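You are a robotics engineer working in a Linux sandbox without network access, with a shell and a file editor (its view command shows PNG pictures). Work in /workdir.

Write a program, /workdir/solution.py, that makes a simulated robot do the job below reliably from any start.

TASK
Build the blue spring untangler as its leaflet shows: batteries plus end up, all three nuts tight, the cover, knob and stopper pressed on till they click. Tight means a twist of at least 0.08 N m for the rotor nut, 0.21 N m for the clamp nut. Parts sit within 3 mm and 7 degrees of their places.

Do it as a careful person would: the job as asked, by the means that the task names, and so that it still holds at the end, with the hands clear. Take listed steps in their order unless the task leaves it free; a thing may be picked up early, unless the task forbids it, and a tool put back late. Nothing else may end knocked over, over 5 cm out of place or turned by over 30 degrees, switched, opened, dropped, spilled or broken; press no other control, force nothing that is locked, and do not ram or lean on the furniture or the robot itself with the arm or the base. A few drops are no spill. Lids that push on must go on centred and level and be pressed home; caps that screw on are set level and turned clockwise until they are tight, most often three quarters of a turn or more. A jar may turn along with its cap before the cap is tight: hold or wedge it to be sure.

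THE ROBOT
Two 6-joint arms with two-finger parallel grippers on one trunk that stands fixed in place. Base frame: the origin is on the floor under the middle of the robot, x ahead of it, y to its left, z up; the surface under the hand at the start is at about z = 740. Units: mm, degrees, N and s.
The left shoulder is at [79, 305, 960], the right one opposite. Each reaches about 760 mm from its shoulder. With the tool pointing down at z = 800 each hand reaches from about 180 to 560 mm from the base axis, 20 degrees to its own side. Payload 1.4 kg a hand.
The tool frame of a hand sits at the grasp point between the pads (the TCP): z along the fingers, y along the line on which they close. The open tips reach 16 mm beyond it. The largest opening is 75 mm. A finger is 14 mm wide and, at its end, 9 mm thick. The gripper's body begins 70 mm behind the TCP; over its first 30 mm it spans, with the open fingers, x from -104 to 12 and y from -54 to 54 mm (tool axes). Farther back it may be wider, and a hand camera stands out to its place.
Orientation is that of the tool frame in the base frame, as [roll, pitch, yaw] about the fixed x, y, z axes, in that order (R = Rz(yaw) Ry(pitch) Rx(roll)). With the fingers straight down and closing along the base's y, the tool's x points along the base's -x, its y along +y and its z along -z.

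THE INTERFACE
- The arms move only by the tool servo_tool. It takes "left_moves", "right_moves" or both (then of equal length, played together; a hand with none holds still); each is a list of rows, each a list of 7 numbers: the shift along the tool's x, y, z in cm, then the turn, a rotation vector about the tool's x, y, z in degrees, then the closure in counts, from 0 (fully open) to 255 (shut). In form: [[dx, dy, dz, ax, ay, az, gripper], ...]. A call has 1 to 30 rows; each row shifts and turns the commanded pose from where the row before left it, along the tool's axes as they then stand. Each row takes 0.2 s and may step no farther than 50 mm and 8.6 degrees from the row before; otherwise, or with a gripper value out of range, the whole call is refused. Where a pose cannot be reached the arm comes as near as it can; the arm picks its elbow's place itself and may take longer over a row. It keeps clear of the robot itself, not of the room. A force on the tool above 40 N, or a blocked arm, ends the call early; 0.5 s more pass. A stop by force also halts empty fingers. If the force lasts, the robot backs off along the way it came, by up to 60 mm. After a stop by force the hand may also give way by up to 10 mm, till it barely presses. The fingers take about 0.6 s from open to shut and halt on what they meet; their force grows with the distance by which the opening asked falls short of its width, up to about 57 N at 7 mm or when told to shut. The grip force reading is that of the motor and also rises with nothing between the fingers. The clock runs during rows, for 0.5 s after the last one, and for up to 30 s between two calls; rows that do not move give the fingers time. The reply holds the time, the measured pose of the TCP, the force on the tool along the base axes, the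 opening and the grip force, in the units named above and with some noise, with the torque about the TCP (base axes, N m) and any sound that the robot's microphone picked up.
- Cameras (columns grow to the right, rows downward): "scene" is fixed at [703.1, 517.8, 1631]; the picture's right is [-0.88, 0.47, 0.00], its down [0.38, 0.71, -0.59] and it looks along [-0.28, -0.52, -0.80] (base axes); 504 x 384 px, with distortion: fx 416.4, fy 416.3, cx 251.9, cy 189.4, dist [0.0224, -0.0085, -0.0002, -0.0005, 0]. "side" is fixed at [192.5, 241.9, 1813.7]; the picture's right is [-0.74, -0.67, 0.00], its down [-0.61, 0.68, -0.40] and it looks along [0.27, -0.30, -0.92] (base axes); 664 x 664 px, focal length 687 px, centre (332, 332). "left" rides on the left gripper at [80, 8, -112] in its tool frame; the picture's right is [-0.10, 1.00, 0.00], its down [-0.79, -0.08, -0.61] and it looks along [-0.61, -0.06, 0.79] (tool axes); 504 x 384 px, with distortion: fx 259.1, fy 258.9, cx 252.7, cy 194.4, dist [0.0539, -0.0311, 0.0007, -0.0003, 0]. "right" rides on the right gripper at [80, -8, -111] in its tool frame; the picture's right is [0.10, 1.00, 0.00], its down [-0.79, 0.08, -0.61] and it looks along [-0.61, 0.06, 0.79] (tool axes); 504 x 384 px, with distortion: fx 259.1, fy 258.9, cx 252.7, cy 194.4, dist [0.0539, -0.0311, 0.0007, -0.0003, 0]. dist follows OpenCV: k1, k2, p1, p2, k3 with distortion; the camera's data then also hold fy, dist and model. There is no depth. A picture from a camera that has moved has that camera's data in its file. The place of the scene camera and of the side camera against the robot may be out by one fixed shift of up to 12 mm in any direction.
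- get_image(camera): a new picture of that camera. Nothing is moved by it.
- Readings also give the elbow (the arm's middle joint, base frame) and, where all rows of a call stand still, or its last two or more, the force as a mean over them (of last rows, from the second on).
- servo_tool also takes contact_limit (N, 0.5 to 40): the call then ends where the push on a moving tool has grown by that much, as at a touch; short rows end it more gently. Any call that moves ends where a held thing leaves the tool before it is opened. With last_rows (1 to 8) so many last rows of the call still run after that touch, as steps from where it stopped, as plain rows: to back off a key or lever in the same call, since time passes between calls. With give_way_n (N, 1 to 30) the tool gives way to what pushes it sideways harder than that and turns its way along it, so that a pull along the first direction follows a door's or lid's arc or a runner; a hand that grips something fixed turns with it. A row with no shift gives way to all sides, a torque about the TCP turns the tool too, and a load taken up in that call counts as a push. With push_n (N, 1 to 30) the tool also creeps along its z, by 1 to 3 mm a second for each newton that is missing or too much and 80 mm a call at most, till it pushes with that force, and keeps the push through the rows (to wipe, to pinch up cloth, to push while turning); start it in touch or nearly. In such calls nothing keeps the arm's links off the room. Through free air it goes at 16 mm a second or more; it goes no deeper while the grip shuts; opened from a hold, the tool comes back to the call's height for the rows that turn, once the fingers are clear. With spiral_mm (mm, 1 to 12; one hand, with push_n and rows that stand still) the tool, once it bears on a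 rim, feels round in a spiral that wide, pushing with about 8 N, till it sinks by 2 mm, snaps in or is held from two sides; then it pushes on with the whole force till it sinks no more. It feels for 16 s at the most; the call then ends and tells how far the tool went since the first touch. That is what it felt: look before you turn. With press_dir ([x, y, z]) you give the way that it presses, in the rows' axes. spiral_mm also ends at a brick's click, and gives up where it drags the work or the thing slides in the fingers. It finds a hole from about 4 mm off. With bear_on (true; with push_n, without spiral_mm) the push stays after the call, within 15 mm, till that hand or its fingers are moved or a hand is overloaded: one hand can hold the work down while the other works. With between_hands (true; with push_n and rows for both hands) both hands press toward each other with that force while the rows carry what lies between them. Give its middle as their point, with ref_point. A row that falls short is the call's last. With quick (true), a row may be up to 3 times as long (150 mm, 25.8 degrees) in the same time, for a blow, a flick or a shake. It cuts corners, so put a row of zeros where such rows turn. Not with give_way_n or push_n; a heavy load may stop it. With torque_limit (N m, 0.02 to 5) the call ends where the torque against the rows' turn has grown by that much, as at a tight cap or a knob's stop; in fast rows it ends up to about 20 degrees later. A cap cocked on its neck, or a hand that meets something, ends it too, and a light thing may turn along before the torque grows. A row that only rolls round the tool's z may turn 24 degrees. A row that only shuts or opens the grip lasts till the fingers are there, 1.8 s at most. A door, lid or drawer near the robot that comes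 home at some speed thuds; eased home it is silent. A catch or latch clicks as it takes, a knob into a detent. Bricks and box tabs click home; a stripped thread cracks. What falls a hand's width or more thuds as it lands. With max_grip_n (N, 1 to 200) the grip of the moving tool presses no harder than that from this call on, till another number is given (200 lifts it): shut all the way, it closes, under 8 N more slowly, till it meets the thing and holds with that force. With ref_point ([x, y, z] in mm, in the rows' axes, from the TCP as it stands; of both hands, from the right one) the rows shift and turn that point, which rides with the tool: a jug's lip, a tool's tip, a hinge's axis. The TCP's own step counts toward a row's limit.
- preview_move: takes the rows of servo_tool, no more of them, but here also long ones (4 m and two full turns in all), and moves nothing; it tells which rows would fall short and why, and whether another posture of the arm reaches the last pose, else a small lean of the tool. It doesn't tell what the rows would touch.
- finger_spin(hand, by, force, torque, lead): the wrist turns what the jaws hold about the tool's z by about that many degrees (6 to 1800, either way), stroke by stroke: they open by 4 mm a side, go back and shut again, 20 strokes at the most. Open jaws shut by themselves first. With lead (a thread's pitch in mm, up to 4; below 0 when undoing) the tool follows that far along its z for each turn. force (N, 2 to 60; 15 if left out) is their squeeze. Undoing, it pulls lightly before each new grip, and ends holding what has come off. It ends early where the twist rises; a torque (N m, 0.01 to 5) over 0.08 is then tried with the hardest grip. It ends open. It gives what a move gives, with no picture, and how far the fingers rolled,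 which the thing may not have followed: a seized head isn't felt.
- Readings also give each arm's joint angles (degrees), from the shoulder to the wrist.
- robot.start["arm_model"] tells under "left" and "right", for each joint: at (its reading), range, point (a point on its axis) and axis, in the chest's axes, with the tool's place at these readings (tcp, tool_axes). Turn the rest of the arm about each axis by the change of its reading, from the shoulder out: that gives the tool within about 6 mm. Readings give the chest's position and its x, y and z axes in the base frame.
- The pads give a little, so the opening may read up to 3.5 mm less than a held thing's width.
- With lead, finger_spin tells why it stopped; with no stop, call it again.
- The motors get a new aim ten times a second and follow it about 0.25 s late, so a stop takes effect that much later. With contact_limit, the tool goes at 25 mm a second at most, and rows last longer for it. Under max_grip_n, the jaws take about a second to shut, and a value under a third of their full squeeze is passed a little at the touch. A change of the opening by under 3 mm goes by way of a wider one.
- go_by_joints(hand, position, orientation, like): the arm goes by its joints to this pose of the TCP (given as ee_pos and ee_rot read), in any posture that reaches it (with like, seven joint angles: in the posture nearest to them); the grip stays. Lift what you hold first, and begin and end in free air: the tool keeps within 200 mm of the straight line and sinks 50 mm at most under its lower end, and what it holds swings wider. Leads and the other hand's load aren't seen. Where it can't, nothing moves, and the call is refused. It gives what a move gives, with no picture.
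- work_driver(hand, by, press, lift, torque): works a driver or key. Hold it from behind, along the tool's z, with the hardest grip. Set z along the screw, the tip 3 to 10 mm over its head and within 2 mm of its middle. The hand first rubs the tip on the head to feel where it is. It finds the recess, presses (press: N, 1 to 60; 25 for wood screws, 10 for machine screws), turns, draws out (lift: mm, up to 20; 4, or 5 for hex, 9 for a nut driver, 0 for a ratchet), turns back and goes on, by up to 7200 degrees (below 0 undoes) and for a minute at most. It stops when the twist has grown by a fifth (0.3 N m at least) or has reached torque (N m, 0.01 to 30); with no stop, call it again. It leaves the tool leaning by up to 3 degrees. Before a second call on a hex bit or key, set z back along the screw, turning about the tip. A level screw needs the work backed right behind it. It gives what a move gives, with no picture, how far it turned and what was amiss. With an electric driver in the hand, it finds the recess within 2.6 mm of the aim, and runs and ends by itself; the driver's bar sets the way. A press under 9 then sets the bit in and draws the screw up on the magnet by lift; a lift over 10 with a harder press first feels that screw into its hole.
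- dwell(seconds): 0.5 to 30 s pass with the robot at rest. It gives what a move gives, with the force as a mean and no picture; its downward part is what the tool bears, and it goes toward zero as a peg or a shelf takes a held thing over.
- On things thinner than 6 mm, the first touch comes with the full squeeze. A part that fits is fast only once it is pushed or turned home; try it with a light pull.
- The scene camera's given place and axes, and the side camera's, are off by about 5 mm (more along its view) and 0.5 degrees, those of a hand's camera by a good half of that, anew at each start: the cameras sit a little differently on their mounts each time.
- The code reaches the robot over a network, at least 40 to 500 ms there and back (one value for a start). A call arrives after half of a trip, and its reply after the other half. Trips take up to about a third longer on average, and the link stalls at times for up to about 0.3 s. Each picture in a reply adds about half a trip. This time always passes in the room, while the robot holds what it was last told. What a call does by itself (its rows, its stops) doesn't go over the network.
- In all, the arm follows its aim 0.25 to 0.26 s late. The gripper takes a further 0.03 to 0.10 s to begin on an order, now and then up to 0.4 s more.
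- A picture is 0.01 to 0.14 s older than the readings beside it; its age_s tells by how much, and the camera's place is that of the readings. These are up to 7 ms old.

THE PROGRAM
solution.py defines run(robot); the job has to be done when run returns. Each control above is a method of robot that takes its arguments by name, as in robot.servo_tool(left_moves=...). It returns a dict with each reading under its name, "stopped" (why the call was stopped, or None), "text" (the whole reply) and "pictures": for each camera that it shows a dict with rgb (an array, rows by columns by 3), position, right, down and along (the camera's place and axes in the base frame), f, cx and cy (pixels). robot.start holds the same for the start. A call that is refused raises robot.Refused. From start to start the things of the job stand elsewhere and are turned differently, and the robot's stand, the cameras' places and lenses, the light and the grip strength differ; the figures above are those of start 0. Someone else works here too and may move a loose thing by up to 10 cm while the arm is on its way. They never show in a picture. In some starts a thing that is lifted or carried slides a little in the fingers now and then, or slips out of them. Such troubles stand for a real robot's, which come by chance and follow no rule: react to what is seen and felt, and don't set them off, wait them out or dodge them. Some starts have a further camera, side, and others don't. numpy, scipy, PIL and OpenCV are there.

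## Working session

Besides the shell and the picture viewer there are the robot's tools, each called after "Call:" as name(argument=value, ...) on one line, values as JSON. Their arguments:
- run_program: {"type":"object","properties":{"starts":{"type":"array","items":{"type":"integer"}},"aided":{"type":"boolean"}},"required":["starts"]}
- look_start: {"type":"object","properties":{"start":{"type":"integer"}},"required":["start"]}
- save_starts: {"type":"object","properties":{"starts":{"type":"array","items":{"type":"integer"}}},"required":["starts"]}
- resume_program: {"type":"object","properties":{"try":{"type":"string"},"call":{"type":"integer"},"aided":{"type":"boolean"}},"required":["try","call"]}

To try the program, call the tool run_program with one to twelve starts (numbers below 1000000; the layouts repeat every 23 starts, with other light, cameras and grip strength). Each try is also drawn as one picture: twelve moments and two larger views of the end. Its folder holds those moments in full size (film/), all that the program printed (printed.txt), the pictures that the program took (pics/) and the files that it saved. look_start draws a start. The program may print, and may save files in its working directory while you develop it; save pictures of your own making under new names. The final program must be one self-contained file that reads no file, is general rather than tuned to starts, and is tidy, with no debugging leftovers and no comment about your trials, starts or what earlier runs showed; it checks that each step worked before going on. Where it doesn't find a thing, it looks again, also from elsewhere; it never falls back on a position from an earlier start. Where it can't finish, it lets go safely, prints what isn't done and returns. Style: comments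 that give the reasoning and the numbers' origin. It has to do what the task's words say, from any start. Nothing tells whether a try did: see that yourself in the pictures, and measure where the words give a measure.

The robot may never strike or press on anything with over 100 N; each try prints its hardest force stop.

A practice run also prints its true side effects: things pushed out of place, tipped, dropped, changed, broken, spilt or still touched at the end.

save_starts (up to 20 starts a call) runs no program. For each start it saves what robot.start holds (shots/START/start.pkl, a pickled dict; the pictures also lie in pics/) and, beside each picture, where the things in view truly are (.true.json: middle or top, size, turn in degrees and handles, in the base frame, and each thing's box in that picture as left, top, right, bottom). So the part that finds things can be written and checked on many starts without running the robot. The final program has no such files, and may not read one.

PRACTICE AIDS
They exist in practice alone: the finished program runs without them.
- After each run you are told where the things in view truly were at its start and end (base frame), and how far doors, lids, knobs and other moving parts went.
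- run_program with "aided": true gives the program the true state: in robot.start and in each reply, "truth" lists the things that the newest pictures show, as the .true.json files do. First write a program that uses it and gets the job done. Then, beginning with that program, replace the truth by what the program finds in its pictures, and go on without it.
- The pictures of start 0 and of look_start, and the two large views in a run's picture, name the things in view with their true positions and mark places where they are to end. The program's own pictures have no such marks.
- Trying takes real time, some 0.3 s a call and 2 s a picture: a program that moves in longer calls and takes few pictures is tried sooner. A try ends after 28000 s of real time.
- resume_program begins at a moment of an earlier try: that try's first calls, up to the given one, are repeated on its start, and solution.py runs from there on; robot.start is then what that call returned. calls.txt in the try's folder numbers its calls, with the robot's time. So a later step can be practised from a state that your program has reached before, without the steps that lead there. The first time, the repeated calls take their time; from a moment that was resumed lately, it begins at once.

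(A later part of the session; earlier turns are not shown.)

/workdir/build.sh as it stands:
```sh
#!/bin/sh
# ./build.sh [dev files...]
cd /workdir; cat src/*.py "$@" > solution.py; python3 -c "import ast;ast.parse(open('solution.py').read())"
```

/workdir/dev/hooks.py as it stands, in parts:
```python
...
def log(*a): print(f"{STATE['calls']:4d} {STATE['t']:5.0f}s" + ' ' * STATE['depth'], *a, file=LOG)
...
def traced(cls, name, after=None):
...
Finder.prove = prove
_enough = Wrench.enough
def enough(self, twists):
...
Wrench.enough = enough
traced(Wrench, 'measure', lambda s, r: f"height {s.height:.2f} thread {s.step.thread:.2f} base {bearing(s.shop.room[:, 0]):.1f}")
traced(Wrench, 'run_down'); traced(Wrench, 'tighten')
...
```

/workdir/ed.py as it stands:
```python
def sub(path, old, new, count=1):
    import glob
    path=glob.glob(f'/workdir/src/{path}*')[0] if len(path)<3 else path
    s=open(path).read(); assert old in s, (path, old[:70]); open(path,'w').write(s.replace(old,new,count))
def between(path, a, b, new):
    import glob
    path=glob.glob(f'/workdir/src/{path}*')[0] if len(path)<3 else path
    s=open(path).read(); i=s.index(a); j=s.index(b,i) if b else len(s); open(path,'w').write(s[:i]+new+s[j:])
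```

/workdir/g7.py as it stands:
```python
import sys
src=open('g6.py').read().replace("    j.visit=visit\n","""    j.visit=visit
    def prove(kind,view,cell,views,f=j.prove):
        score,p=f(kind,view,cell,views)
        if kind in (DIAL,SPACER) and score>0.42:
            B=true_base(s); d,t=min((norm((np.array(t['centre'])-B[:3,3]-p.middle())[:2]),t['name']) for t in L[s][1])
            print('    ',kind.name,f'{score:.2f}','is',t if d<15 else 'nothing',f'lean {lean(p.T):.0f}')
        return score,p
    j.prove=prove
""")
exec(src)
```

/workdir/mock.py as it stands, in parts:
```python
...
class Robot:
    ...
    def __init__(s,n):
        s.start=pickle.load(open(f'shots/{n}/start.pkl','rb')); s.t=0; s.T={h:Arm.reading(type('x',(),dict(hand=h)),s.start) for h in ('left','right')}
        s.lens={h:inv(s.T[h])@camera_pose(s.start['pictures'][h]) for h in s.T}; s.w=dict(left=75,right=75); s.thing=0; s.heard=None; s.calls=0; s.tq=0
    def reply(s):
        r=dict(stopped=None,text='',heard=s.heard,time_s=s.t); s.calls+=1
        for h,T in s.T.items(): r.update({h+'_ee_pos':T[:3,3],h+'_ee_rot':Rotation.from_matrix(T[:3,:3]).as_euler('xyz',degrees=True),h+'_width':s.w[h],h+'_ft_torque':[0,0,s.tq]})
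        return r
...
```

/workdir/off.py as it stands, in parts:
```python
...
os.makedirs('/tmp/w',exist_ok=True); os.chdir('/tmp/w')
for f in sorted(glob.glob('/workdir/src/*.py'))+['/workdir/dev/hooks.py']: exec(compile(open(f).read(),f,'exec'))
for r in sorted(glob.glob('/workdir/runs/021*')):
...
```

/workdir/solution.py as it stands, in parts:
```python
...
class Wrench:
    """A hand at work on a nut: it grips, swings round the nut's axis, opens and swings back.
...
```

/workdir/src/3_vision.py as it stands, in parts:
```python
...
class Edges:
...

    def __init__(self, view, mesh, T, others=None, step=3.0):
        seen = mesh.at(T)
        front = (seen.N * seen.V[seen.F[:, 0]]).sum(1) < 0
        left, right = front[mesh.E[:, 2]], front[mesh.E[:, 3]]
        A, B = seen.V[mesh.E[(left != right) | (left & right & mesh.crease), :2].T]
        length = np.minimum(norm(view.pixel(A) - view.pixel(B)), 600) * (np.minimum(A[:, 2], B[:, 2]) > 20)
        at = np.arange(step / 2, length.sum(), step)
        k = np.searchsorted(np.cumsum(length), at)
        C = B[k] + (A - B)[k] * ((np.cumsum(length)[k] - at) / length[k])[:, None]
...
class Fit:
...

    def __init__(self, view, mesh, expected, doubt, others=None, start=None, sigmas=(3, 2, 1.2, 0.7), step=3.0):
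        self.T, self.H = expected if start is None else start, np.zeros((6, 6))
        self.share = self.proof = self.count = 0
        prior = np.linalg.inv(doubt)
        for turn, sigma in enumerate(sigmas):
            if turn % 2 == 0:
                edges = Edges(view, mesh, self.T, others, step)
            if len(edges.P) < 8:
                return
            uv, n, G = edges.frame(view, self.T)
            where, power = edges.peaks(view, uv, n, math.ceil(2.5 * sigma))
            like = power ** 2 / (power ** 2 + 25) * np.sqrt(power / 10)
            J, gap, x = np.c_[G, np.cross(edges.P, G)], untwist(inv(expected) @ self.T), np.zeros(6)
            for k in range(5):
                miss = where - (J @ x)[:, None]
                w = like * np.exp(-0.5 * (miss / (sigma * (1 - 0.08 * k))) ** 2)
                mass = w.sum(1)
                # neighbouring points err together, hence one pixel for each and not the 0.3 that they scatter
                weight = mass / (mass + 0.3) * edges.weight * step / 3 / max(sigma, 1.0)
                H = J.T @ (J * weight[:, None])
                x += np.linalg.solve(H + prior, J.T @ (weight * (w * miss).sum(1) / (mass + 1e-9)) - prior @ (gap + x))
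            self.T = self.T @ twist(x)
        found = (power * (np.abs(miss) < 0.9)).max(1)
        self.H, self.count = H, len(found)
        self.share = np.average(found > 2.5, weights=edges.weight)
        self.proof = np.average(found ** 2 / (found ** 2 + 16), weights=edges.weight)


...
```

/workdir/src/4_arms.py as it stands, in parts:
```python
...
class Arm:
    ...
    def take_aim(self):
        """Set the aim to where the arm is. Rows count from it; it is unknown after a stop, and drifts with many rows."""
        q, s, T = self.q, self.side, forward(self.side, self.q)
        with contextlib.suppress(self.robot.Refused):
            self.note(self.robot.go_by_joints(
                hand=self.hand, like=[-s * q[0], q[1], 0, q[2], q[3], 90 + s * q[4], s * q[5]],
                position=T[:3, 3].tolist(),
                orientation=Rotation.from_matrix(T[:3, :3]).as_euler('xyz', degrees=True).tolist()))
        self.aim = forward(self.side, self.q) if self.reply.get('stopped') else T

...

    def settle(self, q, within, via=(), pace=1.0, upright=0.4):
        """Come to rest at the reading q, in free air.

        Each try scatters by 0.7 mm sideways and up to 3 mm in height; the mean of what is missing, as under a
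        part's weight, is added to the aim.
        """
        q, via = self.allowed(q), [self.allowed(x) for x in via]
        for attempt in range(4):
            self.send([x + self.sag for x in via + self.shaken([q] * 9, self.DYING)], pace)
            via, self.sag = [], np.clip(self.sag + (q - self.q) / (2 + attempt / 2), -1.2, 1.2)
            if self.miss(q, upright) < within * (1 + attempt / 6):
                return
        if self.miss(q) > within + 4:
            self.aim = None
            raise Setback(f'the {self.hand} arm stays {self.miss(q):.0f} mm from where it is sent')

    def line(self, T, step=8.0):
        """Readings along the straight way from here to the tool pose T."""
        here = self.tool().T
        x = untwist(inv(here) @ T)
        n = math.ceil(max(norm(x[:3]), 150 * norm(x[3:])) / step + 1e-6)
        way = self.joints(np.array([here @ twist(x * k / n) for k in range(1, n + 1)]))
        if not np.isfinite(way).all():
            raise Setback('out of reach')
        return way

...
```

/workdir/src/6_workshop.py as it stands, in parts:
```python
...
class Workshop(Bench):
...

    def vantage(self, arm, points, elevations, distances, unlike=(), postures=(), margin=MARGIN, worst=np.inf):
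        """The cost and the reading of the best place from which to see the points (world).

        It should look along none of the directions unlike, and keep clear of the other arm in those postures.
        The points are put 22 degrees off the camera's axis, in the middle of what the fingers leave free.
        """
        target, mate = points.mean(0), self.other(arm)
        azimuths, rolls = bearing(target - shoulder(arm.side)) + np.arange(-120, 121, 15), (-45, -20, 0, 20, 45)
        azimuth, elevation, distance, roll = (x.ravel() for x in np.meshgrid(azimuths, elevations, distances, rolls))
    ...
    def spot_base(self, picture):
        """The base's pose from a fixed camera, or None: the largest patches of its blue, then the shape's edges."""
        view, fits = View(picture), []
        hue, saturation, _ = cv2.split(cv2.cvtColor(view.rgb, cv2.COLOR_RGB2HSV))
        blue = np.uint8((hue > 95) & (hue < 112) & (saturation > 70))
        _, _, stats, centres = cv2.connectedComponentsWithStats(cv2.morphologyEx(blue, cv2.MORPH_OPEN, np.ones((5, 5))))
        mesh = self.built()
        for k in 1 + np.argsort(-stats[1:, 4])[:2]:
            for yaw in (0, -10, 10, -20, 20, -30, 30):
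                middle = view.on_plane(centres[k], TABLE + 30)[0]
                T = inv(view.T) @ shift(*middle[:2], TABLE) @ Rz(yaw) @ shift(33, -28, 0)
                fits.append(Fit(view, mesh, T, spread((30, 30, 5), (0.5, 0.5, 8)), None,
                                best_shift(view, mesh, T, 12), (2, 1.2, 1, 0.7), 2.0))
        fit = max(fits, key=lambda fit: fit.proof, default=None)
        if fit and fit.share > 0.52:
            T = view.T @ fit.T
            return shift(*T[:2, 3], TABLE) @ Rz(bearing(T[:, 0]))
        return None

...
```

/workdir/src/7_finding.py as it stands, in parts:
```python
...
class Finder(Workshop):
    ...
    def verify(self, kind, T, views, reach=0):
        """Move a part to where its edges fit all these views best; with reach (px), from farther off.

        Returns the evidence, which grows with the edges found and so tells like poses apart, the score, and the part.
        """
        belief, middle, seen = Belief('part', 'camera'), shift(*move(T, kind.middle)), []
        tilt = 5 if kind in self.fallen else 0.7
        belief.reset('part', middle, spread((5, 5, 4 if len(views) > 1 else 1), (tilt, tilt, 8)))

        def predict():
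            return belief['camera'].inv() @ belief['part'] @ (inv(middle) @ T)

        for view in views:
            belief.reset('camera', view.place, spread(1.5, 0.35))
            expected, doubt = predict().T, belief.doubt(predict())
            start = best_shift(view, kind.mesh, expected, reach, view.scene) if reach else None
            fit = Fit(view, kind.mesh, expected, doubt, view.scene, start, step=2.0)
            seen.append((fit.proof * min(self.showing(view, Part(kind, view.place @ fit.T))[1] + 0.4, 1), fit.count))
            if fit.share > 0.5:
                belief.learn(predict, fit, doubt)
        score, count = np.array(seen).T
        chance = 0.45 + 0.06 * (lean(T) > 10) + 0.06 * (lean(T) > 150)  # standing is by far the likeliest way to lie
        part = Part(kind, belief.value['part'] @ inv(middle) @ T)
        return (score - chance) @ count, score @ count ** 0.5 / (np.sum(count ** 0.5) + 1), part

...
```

```bash
cd /workdir; cat > h4.py <<'E'
from ed import *
sub('4','"""Set the aim to where the arm is. Rows count from it; it is unknown after a stop, and drifts with many rows."""','"""Set the aim to where the arm is. Rows count from it; it is unknown after a stop, and drifts over time."""')
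between('dev/hooks.py','_enough = Wrench.enough','traced(Wrench, \'measure\'','''_proven = Wrench.proven
def proven(self, twists):
    x = _proven(twists)
    if x > 1.15 * self.step.torque or len(twists) == 17: log('  twists', round(x, 3), *twists, 'grip', self.arm.reply[self.arm.hand + '_grasp_force'])
    return x
Wrench.proven = proven
''')
E
python3 h4.py; ./build.sh; cat > unused.py <<'E'
import ast,re,collections
s=open('solution.py').read(); t=ast.parse(s)
loads=collections.Counter()
for n in ast.walk(t):
    if isinstance(n,ast.Name) and isinstance(n.ctx,ast.Load): loads[n.id]+=1
    if isinstance(n,ast.Attribute) and isinstance(n.ctx,ast.Load): loads[n.attr]+=1
for n in ast.walk(t):
    if isinstance(n,(ast.FunctionDef,ast.ClassDef)) and not loads[n.name] and not n.name.startswith('__'): print('def',n.name,n.lineno)
    if isinstance(n,ast.Name) and isinstance(n.ctx,ast.Store) and not loads[n.id] and n.id!='_': print('name',n.id,n.lineno)
    if isinstance(n,ast.Attribute) and isinstance(n.ctx,ast.Store) and not loads[n.attr]: print('attr',n.attr,n.lineno)
    if isinstance(n,ast.FunctionDef):
        used={m.id for m in ast.walk(n) if isinstance(m,ast.Name) and isinstance(m.ctx,ast.Load)}
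        st={m.id for m in ast.walk(n) if isinstance(m,ast.Name) and isinstance(m.ctx,ast.Store)}|{a.arg for a in n.args.args}
        for x in st-used-{'_','self'}: print('local',n.name,x,n.lineno)
# undefined globals
import builtins,symtable
top=symtable.symtable(s,'s','exec'); G={x.get_name() for x in top.get_symbols() if x.is_assigned() or x.is_imported()}|set(dir(builtins))
def walk(tb):
    for x in tb.get_symbols():
        if x.is_global() and x.is_referenced() and x.get_name() not in G: print('undefined',tb.get_name(),x.get_name())
    for c in tb.get_children(): walk(c)
walk(top)
# default arguments never passed
calls=collections.defaultdict(list)
for n in ast.walk(t):
    if isinstance(n,ast.Call): calls[getattr(n.func,'attr',getattr(n.func,'id',''))].append(n)
for c in ast.walk(t):
    if isinstance(c,(ast.ClassDef,ast.Module)):
        for n in c.body:
            if isinstance(n,ast.FunctionDef):
                name=c.name if n.name=='__init__' else n.name; args=[a.arg for a in n.args.args if a.arg!='self']
                for i,a in list(enumerate(args))[len(args)-len(n.args.defaults):]:
                    given=[len(k.args)>i or any(w.arg==a for w in k.keywords) or any(isinstance(x,ast.Starred) for x in k.args) for k in calls[name]]
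                    if not any(given): print('never passed',name,a)
                    elif all(given): print('always passed',name,a)
E
python3 unused.py; cat mock.py | head -80
```

```text
def run 2627
attr __dict__ 597
attr __dict__ 1095
always passed Edges others
always passed Edges step
always passed Fit others
always passed Fit start
always passed Fit step
never passed mesh q
always passed settle via
always passed line step
always passed vantage unlike
"""whole logic against a perfect robot, vision stubbed"""
import os,sys,time,pickle,glob,traceback
for f in sorted(glob.glob('src/*.py')): exec(compile(open(f).read(),f,'exec'))
np.set_printoptions(precision=1,suppress=True,linewidth=170)
L=pickle.load(open('layouts.pkl','rb'))
KN={'battery cell':CELL,'beater peg':PEG,'spacer ring':SPACER,'beater rotor':ROTOR,'untangler drum':DRUM,'outlet chute':SLIDE,'spring cup':BIN,'drum plate':PLATE,'feed hopper':HOPPER,'battery cover':COVER,'speed knob':DIAL,'rotor nut':ROTOR_NUT,'clamp nut':CLAMP_NUT}
def true_base(s):
    x,y=L[s][0][:2,3];return shift(535.4 if x<560 else 585.4,round((y-8-54.5)/50)*50+54.5,740)
def true_pose(t):
    k=KN[t['name']];R=Rz(t['yaw']+(0 if k is CLAMP_NUT else 90))
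    if t['tilt']>10: return shift(*t['centre'][:2],740)@R@k.rests[1]
    return shift(*t['centre'][:2],t['foot_top_z'][0])@R
class Robot:
    class Refused(Exception): pass
    def __init__(s,n):
        s.start=pickle.load(open(f'shots/{n}/start.pkl','rb')); s.t=0; s.T={h:Arm.reading(type('x',(),dict(hand=h)),s.start) for h in ('left','right')}
        s.lens={h:inv(s.T[h])@camera_pose(s.start['pictures'][h]) for h in s.T}; s.w=dict(left=75,right=75); s.thing=0; s.heard=None; s.calls=0; s.tq=0
    def reply(s):
        r=dict(stopped=None,text='',heard=s.heard,time_s=s.t); s.calls+=1
        for h,T in s.T.items(): r.update({h+'_ee_pos':T[:3,3],h+'_ee_rot':Rotation.from_matrix(T[:3,:3]).as_euler('xyz',degrees=True),h+'_width':s.w[h],h+'_ft_torque':[0,0,s.tq]})
        return r
    def servo_tool(s,max_grip_n=200,**k):
        for name,rows in k.items():
            h=name[:-6]; assert 0<len(rows)<=30
            for r in rows:
                assert norm(np.array(r[:3]))<=5 and norm(np.array(r[3:6]))<=8.6 and 0<=r[6]<=255, r
                s.T[h]=s.T[h]@twist(np.r_[np.array(r[:3])*10,np.radians(r[3:6])]); s.w[h]=s.thing if r[6]==255 else 75*(1-r[6]/255)
            s.t+=.2*len(rows)+.8
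        return s.reply()
    def go_by_joints(s,hand,position,orientation,like):
        s.T[hand]=pose(Rotation.from_euler('xyz',orientation,degrees=True).as_matrix(),position); s.t+=1.2; return s.reply()
    def get_image(s,camera):
        p=dict(s.start['pictures'][camera]); s.t+=.5
        if camera in s.T: T=s.T[camera]@s.lens[camera]; p.update(position=T[:3,3],right=T[:3,0],down=T[:3,1],along=T[:3,2])
        return dict(pictures={camera:p})
class F: good=True; count=100; proof=share=.8
Arm.STIFFNESS=Arm.STIFFNESS*1e3
Workshop.observe=lambda *a,**k: F
Finder.prepare=lambda s,v: v
def wrapm(cls,name,before=None,after=None):
    f=getattr(cls,name)
    def g(self,*a,**k):
        if before: before(self,*a)
        r=f(self,*a,**k)
        if after: after(self,*a)
        return r
    setattr(cls,name,g)
wrapm(Job,'take',lambda s,p,c: setattr(s.robot,'thing',c.width-1))
wrapm(Job,'pull_base',lambda s: (setattr(s.robot,'thing',45),print(' pull_base')))
wrapm(Wrench,'grip',lambda s,*a: setattr(s.shop.robot,'thing',s.step.kind.widths[0]-1))
wrapm(Wrench,'tighten',lambda s: setattr(s.shop.robot,'tq',.45))
wrapm(Job,'press',lambda s,*a: setattr(s.robot,'heard','snap'),lambda s,*a: setattr(s.robot,'heard',None))
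def ins(s,step,seat):
    pass
wrapm(Job,'insert',None,ins)
_b=Job.bear
def bear(s,T,*a):
    _b(s,T,*a)
    for st in s.steps:
        if st.kind is s.focus.kind and norm((T-st.seat)[:2,3])<5 and not st.part: _b(s,up(st.seat[2,3]-T[2,3]+7*bool(st.pitch))@T,[1,1])
Job.bear=bear
def setd(s,T,o): s._p=s.focus
def setd2(s,T,o):
    if lean(s._p.T)<10: s._p.T=shift(*s._p.T[:3,3])@Rz(bearing(s._p.T[:,0]))
wrapm(Job,'set_down',setd,setd2)
def inspect(s,part):
    views=[]
    for e in ((55,40),(35,50)): views.append(s.visit(part.points()[::12],e,(170,220,280,340),views))
    return part
Finder.inspect=inspect
_i=Setback.__init__
Setback.__init__=lambda s,*a:(_i(s,*a),print('  SETBACK',*a,[f.name for f in traceback.extract_stack()[-6:-1]],flush=True))[0]
def persist(self,task,done,tries,_p=Job.persist):
    def t():
        try: task()
        except ValueError: traceback.print_exc(); raise
    return _p(self,t,done,tries)
Job.persist=persist
for n in map(int,sys.argv[1:]):
    r=Robot(n); B=true_base(n); t0=time.time()
```

```bash
cd /workdir; cat g7a.txt g7b.txt | grep -v "^     "; pkill -f g7.py; cat > h5.py <<'E'
from ed import *
sub('3','def __init__(self, view, mesh, T, others=None, step=3.0):','def __init__(self, view, mesh, T, others, step):')
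sub('3','others=None, start=None, sigmas=(3, 2, 1.2, 0.7), step=3.0):','others, start, sigmas=(3, 2, 1.2, 0.7), step=2.0):')
sub('7','view.scene, start, step=2.0)','view.scene, start)')
sub('6','(2, 1.2, 1, 0.7), 2.0))','(2, 1.2, 1, 0.7)))')
sub('4','def settle(self, q, within, via=(), pace','def settle(self, q, within, via, pace')
sub('4','def line(self, T, step=8.0):','def line(self, T, step):')
sub('6','distances, unlike=(), postures','distances, unlike, postures')
E
python3 h5.py; ./build.sh; python3 unused.py; (OMP_NUM_THREADS=1 python3 mock.py 1 > m1.txt 2>&1 &) ; OMP_NUM_THREADS=1 timeout 420 python3 g7.py 022_start173 022_start181 022_start182 022_start183 021_start155 021_start157 021_start160 021_start153 021_start149 021_start148; cat m1.txt
```

```text
022_start173 12 ok used 2/16 [] 37s
022_start162 1 OUT ['rotor', 'cup'] used 3/3 ['hopper 0.65 [-251.1 -107.    17.5] off 25'] 55s
021_start138 0 ok used 6/6 ['drum 0.89 [ -71.7 -343.7   29.8] off 10'] 54s
021_start140 2 ok used 5/5 ['rotor nut 0.63 [-105.7 -319.3    9. ] off 7'] 44s
def run 2627
attr __dict__ 597
attr __dict__ 1095
never passed mesh q
     spacer 0.62 is spacer ring lean 0
     speed knob 0.87 is speed knob lean 0
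     spacer 0.68 is speed knob lean 0
     spacer 0.64 is spacer ring lean 0
     speed knob 0.63 is nothing lean 0
     speed knob 0.63 is nothing lean 0
     speed knob 0.50 is nothing lean 0
     spacer 0.78 is spacer ring lean 0
022_start173 12 ok used 2/16 [] 36s
     speed knob 0.81 is speed knob lean 0
     speed knob 0.43 is spacer ring lean 0
     spacer 0.50 is spacer ring lean 0
     speed knob 0.55 is nothing lean 90
     speed knob 0.53 is spacer ring lean 0
     speed knob 0.44 is spacer ring lean 0
     spacer 0.84 is spacer ring lean 2
022_start181 20 ok used 3/3 ['peg 0.68 [  10.3 -294.6    4.2] off 109'] 32s
     spacer 0.86 is spacer ring lean 0
     speed knob 0.83 is speed knob lean 0
     spacer 0.52 is speed knob lean 0
022_start182 21 ok used 7/7 ['peg 0.73 [  33.8 -261.5    4.2] off 19'] 44s
     speed knob 0.78 is speed knob lean 0
     spacer 0.54 is speed knob lean 0
     speed knob 0.45 is spacer ring lean 0
     spacer 0.84 is spacer ring lean 1
022_start183 22 ok used 5/5 [] 37s
     spacer 0.81 is spacer ring lean 1
     speed knob 0.81 is speed knob lean 0
     spacer 0.60 is speed knob lean 0
021_start155 17 ok used 4/4 [] 35s
     speed knob 0.74 is speed knob lean 90
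     speed knob 0.50 is nothing lean 90
     speed knob 0.43 is untangler drum lean 0
     speed knob 0.44 is untangler drum lean 0
     speed knob 0.81 is speed knob lean 0
     spacer 0.81 is spacer ring lean 1
021_start157 19 ok used 3/3 ['drum 0.82 [  14.6 -239.9   29.8] off 12'] 26s
     speed knob 0.78 is speed knob lean 0
     spacer 0.57 is speed knob lean 0
     speed knob 0.48 is spacer ring lean 90
     spacer 0.80 is spacer ring lean 0
021_start160 22 ok used 4/34 [] 90s
     speed knob 0.52 is spacer ring lean 90
     spacer 0.81 is spacer ring lean 0
     speed knob 0.74 is speed knob lean 0
021_start153 15 ok used 1/1 [] 23s
     speed knob 0.83 is speed knob lean 0
     spacer 0.81 is spacer ring lean 1
021_start149 11 ok used 4/4 ['drum 0.78 [  49.5 -247.9   29.8] off 8'] 42s
     speed knob 0.91 is speed knob lean 0
     spacer 0.47 is speed knob lean 1
     speed knob 0.44 is untangler drum lean 0
     speed knob 0.52 is nothing lean 0
     spacer 0.81 is spacer ring lean 1
021_start148 10 ok used 4/4 ['clamp nut 0.65 [-187.1  146.8    8.4] off 8'] 31s
 pull_base
 pull_base
The battery is in its place.
The battery is in its place.
The speed knob has clicked home.
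The battery cover has clicked home.
The spacer is in its place.
The rotor is in its place.
The rotor nut is tight: 0.10 N m or more.
The rotor nut is in its place.
The peg is in its place.
The peg is in its place.
The cup is in its place.
The drum is in its place.
The chute is in its place.
The plate is in its place.
The clamp nut is in its place.
The clamp nut is tight: 0.32 N m or more.
The clamp nut is in its place.
The clamp nut is tight: 0.32 N m or more.
The hopper is in its place.
The stopper has clicked home.
The untangler is built.
1 sim 2221s calls 672 cpu 374
```

```bash
cd /workdir && ls && cat build.sh && cat dev/cfg.py dev/run1.py && wc -l src/*.py && cat dev/hooks.py
```

```text
basefits.pkl
basefits2.pkl
basefits3.pkl
build.sh
c1.py
colours.pkl
d1.py
d2.py
d3.py
d4.py
d5.py
dev
e.py
e1.py
e2.py
e3.py
e4.py
e5.py
e6.py
e7.py
e8.py
ed.py
f1.py
f2.py
f3.py
fitbase.py
fitbase2.py
fl.py
g1.py
g2.py
g3.py
g4.py
g5.py
g6.py
g7.py
g7a.txt
g7b.txt
guard_rows.pkl
h1.py
h2.py
h3.py
h4.py
h5.py
hand0.py
handfit.pkl
layouts.pkl
lg.sh
lib.py
log.txt
m1.py
m1.txt
m2.py
m2.txt
m3.py
m4.py
m5.py
mock.py
nut_travel.py
o1.py
o1.txt
o2.py
o3.py
off.py
p1.out
p1.py
p1a.txt
p1b.txt
p2.py
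p3.py
p4.py
p5.py
p6.py
p7.py
partfits.pkl
partfits_old.pkl
parts0.py
pics
pk.py
q1.py
r1.py
r2.py
r3.py
r4.py
r5.py
rp.py
runs
s1.py
s2.py
s3.py
s4.py
s5.py
s6.py
s7.py
s8.py
sh.py
shots
sl.py
sl2.py
solution.py
src
src_017
src_018
src_021
src_022
src_022b
st1.py
start0
sv.py
t1.py
t10.py
t11.py
t12.py
t13.py
t14.py
t15.py
t16.py
t17.py
t18.py
t19.py
t2.py
t20.py
t3.py
t4.py
t5.py
t6.py
t7.py
t8.pkl
t8.py
t9.py
unused.py
v
v1.py
v2.py
v3.py
#!/bin/sh
# ./build.sh [dev files...]
cd /workdir; cat src/*.py "$@" > solution.py; python3 -c "import ast;ast.parse(open('solution.py').read())"

LIMIT = 4500

_persist = Job.persist
def persist(self, task, done, tries):
    def logged():
        try: task()
        except (Setback, Hopeless): raise
        except Exception: log(traceback.format_exc()[-900:]); raise
    return _persist(self, logged, done, tries)
Job.persist = persist
_recover = Job.recover
def recover(self):
    try: _recover(self)
    except (Setback, Hopeless): raise
    except Exception: log(traceback.format_exc()[-900:]); raise
Job.recover = recover
_do = Job.do
def do(job, step):
    k = job.steps.index(step); save(job, step.kind.name.replace(' ', '_'))
    log('STEP', k, step.kind.name, f'cpu {time.process_time():.0f}')
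    _do(job, step)
Job.do = do
_send = Arm.send
def send(s, way, *a, **k):
    try: _send(s, way, *a, **k)
    finally:
        if STATE.get('loud'):
            T = forward(s.side, s.q); want = STATE['loud'](s)
            log(f"    send {len(way)} off {(T - want)[:3, 3]} w {s.width} F {s.reply[s.hand + '_wrist_force']} lag {np.round((way[-1] - s.q) * 10)}")
Arm.send = send
_strokes = Wrench.strokes
def strokes(w, n):
    def want(arm):
        P = arm.joints(w.tool(np.linspace(w.turns[0] + 10, w.turns[-1] - 10, 100))); return forward(arm.side, P[np.nanargmin(norm(P - arm.q))])
    STATE['loud'] = want
    try: return _strokes(w, n)
    finally: STATE['loud'] = None
Wrench.strokes = strokes
def run(robot):
    robot = Spy(robot); job = Job(robot); STATE['limit'] = LIMIT
    try:
        try: job.build()
        except Hopeless as e: print('Giving up:', e)
        job.finish()
    except (Exception, Late) as e:
        log(traceback.format_exc()[-900:]); print(repr(e))
    save(job, 'end')
    import resource
    print('cpu', round(time.process_time()), STATE['calls'], STATE['pics'], 'MB', resource.getrusage(0).ru_maxrss // 1024)
   202 src/1_geometry.py
   270 src/2_shapes.py
   202 src/3_vision.py
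   274 src/4_arms.py
   477 src/5_planner.py
   337 src/6_workshop.py
   356 src/7_finding.py
   515 src/8_job.py
  2633 total


# ================================================================ development only
import pickle, time, os, traceback, sys
np.set_printoptions(precision=1, suppress=True, linewidth=200)
LOG = open('log.txt', 'a', buffering=1)
STATE = dict(calls=0, pics=0, job=None, t=0, depth=0, truth={})
def log(*a): print(f"{STATE['calls']:4d} {STATE['t']:5.0f}s" + ' ' * STATE['depth'], *a, file=LOG)
_init = Setback.__init__
def setback_init(self, *a): _init(self, *a); log('SETBACK', *a)
Setback.__init__ = setback_init
def six(x): return np.r_[x[:3], np.degrees(x[3:])]
def where(T): return f"{T[:3, 3]} lean {lean(T):.1f} yaw {bearing(T[:, 0]):.1f}"
class Late(BaseException): pass
class Spy:
    def __init__(s, robot): s.r, s.start, s.Refused = robot, robot.start, robot.Refused
    def __getattr__(s, name):
        def call(**k):
            try: r = getattr(s.r, name)(**k)
            except s.r.Refused as e:
                log('REFUSED', name, e); raise
            STATE['calls'] += 1; STATE['t'] = r.get('time_s', STATE['t']); STATE['pics'] += name == 'get_image'
            if name == 'get_image': STATE['seen'] = r.get('truth')
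            keys = set(k for k in r)
            extra = [l for l in r['text'].split('\n') if l.split(':')[0] not in keys and l.strip() and name != 'get_image']
            if extra or r.get('stopped'): log('  text:', r.get('stopped'), extra)
            if STATE['t'] > STATE.get('limit', 1e9): raise Late('time limit')
            for k2 in r:
                if k2 not in s.start and 'mean' not in k2 and 'stops so far' not in k2 and k2 not in ('truth', 'taken') and 'allow' not in k2: log('  key:', k2, r[k2])
            return r
        return call
def overlay(view, mesh, T, others, name, k=3):
    uv = view.pixel(move(T, mesh.V)); lo = np.clip(uv.min(0) - 25, 0, view.size - 30).astype(int); hi = np.clip(uv.max(0) + 25, lo + 30, view.size).astype(int)
    k = int(np.clip(520 // (hi - lo).max(), 1, 5))
    im = cv2.resize((255 * (view.rgb[lo[1]:hi[1], lo[0]:hi[0]] / 255.) ** .7).astype('uint8'), None, fx=k, fy=k, interpolation=cv2.INTER_CUBIC)[..., ::-1].copy()
    e = Edges(view, mesh, T, others, 2.5)
    for (u, v), o in zip(view.pixel(move(T, e.P)) - lo, e.sign == 0): cv2.circle(im, (int(((u + .5) * k - .5) * 16), int(((v + .5) * k - .5) * 16)), 11, (0, 255, 0) if o else (0, 0, 255), -1, cv2.LINE_AA, 4)
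    os.makedirs('fits', exist_ok=True); cv2.imwrite(f'fits/{name}.jpg', im[::-1, ::-1], [cv2.IMWRITE_JPEG_QUALITY, 92])
_observe = Workshop.observe
def observe(self, view, mesh, anchor, others, *a, **k):
    before = (view.arm.camera(view.q).inv() @ anchor()); sd = six(np.sqrt(np.diag(self.belief.doubt(before)))); scene = Scene(union(others).at(inv(view.arm.camera(view.q).T)))
    fit = _observe(self, view, mesh, anchor, others, *a, **k)
    name = 'base' if len(mesh.V) > 600 else 'fingers' if mesh.tone[0] < 0 else 'part'
    if fit.count:
        log(f"  {view.arm.hand[0]} {name} {'ok ' if fit.good else 'BAD'} sh {fit.share:.2f} pr {fit.proof:.2f} n {fit.count} d {norm(fit.T[:3, 3]):.0f} dx {six(untwist(inv(before.T) @ fit.T))} sd {sd}" + (f" -> {where(self.placed())}" + told(self, self.focus) if name == 'part' else ''))
        if name == 'part' or not fit.good or STATE['pics'] < 10: overlay(view, mesh, fit.T, scene, f"{STATE['calls']:04d}_{name}")
    if name != 'fingers':
        with open('views.pkl', 'ab') as f: pickle.dump((STATE['calls'], STATE['pics'], view.arm.hand, name, fit.good, inv(self.belief.base()) @ view.T, self.focus and (self.focus.kind.name, self.focus.T, bool(self.holder)), view.arm.width, view.q), f)
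    return fit
Workshop.observe = observe
def traced(cls, name, after=None):
    f = getattr(cls, name)
    def g(self, *a, **k):
        d = [x.kind.name if hasattr(x, 'kind') else x.hand if isinstance(x, Arm) else round(float(x), 1) if np.isscalar(x) and not isinstance(x, str) else '' for x in a]
        if not after: log(name, *d)
        STATE['depth'] += 1
        try: r = f(self, *a, **k)
        finally: STATE['depth'] -= 1
        if after: log(name, *d, after(self, r, *a))
        return r
    setattr(cls, name, g)
def carry_text(c):
    if c is None: return 'NONE'
    T = c.start @ c.G; U = c.end @ c.G; f = lambda T: f"{bearing(-T[:3, 0]):.0f}/{math.degrees(math.asin(-T[2, 0])):.0f}"
    return f"{c.arm.hand} cost {c.cost:.0f} {f(T)}>{f(U)} open {c.opening:.0f}/{c.release:.0f} tcp {c.G[:3, 3]}"
for n in ('inspect', 'take', 'insert', 'align', 'press', 'let_go', 'watch', 'calibrate', 'screw', 'survey', 'recover', 'set_down', 'check', 'search', 'do', 'confirm', 'shift_aside', 'put_away', 'lower', 'find_in_seat', 'clear_away', 'pull_base', 'finish'):
    if hasattr(Job, n): traced(Job, n)
traced(Job, 'plan', lambda s, r, *a: f"{r[0].kind.name} {carry_text(r[1])} final {r[2]} cpu {time.process_time():.0f}")
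for n in ('bear',): traced(Job, n, lambda s, r, *a: f"{where(s.placed())} w {s.holder.width} F {s.holder.reply[s.holder.hand + '_wrist_force']}")
traced(Job, 'travel', lambda s, r, arm, q, *a: f"{q} miss {arm.miss(q):.1f}")
traced(Job, 'park', lambda *a: '')
traced(Job, 'hauling', lambda s, r, way: f"{way} {carry_text(r)}")
_pull = Arm.pull
def pull(s, way):
    send = s.send; start = s.tool().T
    def logged(*a, **k):
        send(*a, **k); log(f"  pull {(s.tool().T - start)[:3, 3]} F {s.reply[s.hand + '_wrist_force']} w {s.width}")
    s.send = logged
    try: _pull(s, way)
    finally: del s.send
Arm.pull = pull
_shift_aside = Job.shift_aside
def shift_aside(s, part, carry): log('  aside', carry_text(carry), carry and (inv(s.belief.base()) @ carry.end)[:3, 3]); return _shift_aside(s, part, carry)
Job.shift_aside = shift_aside
_grip = Arm.grip
def grip(s, opening, squeeze=200, then=()):
    _grip(s, opening, squeeze, then)
    if not len(then): log(f"grip {opening:.0f} w {s.width} force {s.reply[s.hand + '_grasp_force']}")
Arm.grip = grip
_settle = Arm.settle
def settle(self, q, *a, **k):
    c = STATE['calls']; _settle(self, q, *a, **k); log(f"  settle calls {STATE['calls'] - c} miss {self.miss(q):.1f} sag {np.round(self.sag * 10)}")
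Arm.settle = settle
KN = {'battery cell': CELL, 'beater peg': PEG, 'spacer ring': SPACER, 'beater rotor': ROTOR, 'untangler drum': DRUM, 'outlet chute': SLIDE, 'spring cup': BIN, 'drum plate': PLATE, 'feed hopper': HOPPER, 'battery cover': COVER, 'speed knob': DIAL, 'rotor nut': ROTOR_NUT, 'clamp nut': CLAMP_NUT}
KINDS_BY_NAME = {k.name: k for k in (*KN.values(), STOPPER, HANDLE)}
def true_pose(t):
    k = KN[t['name']]; R = Rz(t['yaw'] + (0 if k is CLAMP_NUT else 90))
    if t['tilt'] > 10: return shift(*t['centre'][:2], 740) @ R @ k.rests[1]
    return shift(*t['centre'][:2], t['foot_top_z'][0]) @ R
def true_base(B): return shift(535.4 if B[0, 3] < 560 else 585.4, round((B[1, 3] - 54.5) / 50) * 50 + 54.5, 740)
def told(job, part):
    seen = [t for t in STATE.get('seen') or [] if KN.get(t['name']) is part.kind]
    if not seen: return ''
    TB = job.room @ inv(true_base(job.world(job.room))); t = min(seen, key=lambda t: norm(move(TB, t['centre']) - part.middle()))
    return f" | err {part.middle() - move(TB, t['centre'])} true tilt {t['tilt']} yaw {wrap(t['yaw'] + 90):.0f}"
_prepare = Finder.prepare
def prepare(self, v):
    with open('survey.pkl', 'ab') as f: pickle.dump((STATE['pics'], v.arm.hand, inv(self.belief.base()) @ v.T, v.arm.tool().T, v.T, self.belief.base()), f)
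    return _prepare(self, v)
Finder.prepare = prepare
_prove = Finder.prove
def prove(self, *a):
    score, part = _prove(self, *a)
    if score > .42: log(f'  prove {part.kind.name} {score:.2f} {where(part.T)}' + told(self, part))
    return score, part
Finder.prove = prove
_proven = Wrench.proven
def proven(self, twists):
    x = _proven(twists)
    if x > 1.15 * self.step.torque or len(twists) == 17: log('  twists', round(x, 3), *twists, 'grip', self.arm.reply[self.arm.hand + '_grasp_force'])
    return x
Wrench.proven = proven
traced(Wrench, 'measure', lambda s, r: f"height {s.height:.2f} thread {s.step.thread:.2f} base {bearing(s.shop.room[:, 0]):.1f}")
traced(Wrench, 'run_down'); traced(Wrench, 'tighten')
traced(Job, 'swing', lambda s, r, st: f"{r[0].hand} {r[3][0]}>{r[3][-1]} open {r[2]} tilt {-math.degrees(math.asin(r[1][2, 0])):.0f} cpu {time.process_time():.0f}")
def felt(self, arm, seat):
    r, h = arm.reply, arm.hand; lag = backward(arm.side, arm.aim) - arm.q; x = untwist(arm.aim @ inv(forward(arm.side, arm.q)))
    log(f"  felt w {arm.width} grip {r[h + '_grasp_force']} F {r[h + '_wrist_force']} tq {r[h + '_ft_torque']} lag {np.round(lag * 100).astype(int)} turn {math.degrees(x[5]):.2f} at {bearing(arm.tool().T[:, 1]) - 90:.1f} z {self.height(seat):.1f}")
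Job.felt = felt
class Saver(pickle.Pickler):
    def persistent_id(s, o):
        if isinstance(o, Spy): return 'robot'
        if isinstance(o, Kind): return o.name
        if isinstance(o, type) and o.__name__ in globals() and globals()[o.__name__] is o and o.__module__ == Job.__module__: return 'class ' + o.__name__
def save(job, tag):
    with open(f"state_{STATE['calls']:04d}_{tag}.pkl", 'wb') as f: Saver(f).dump((job, STATE['calls']))
def load(path, robot):
    class Loader(pickle.Unpickler):
        def persistent_load(s, p): return robot if p == 'robot' else globals()[p[6:]] if p.startswith('class ') else KINDS_BY_NAME[p]
    job, STATE['calls'] = Loader(open(path, 'rb')).load(); return job
```

```bash
cd /workdir && cp -r src src_023 && ./build.sh dev/hooks.py dev/cfg.py dev/run1.py && python3 -c "
import ast;print('ok')" && df -h /workdir | tail -1
```

```text
ok
/dev/vda        252G  5.2G   77G   7% /
```

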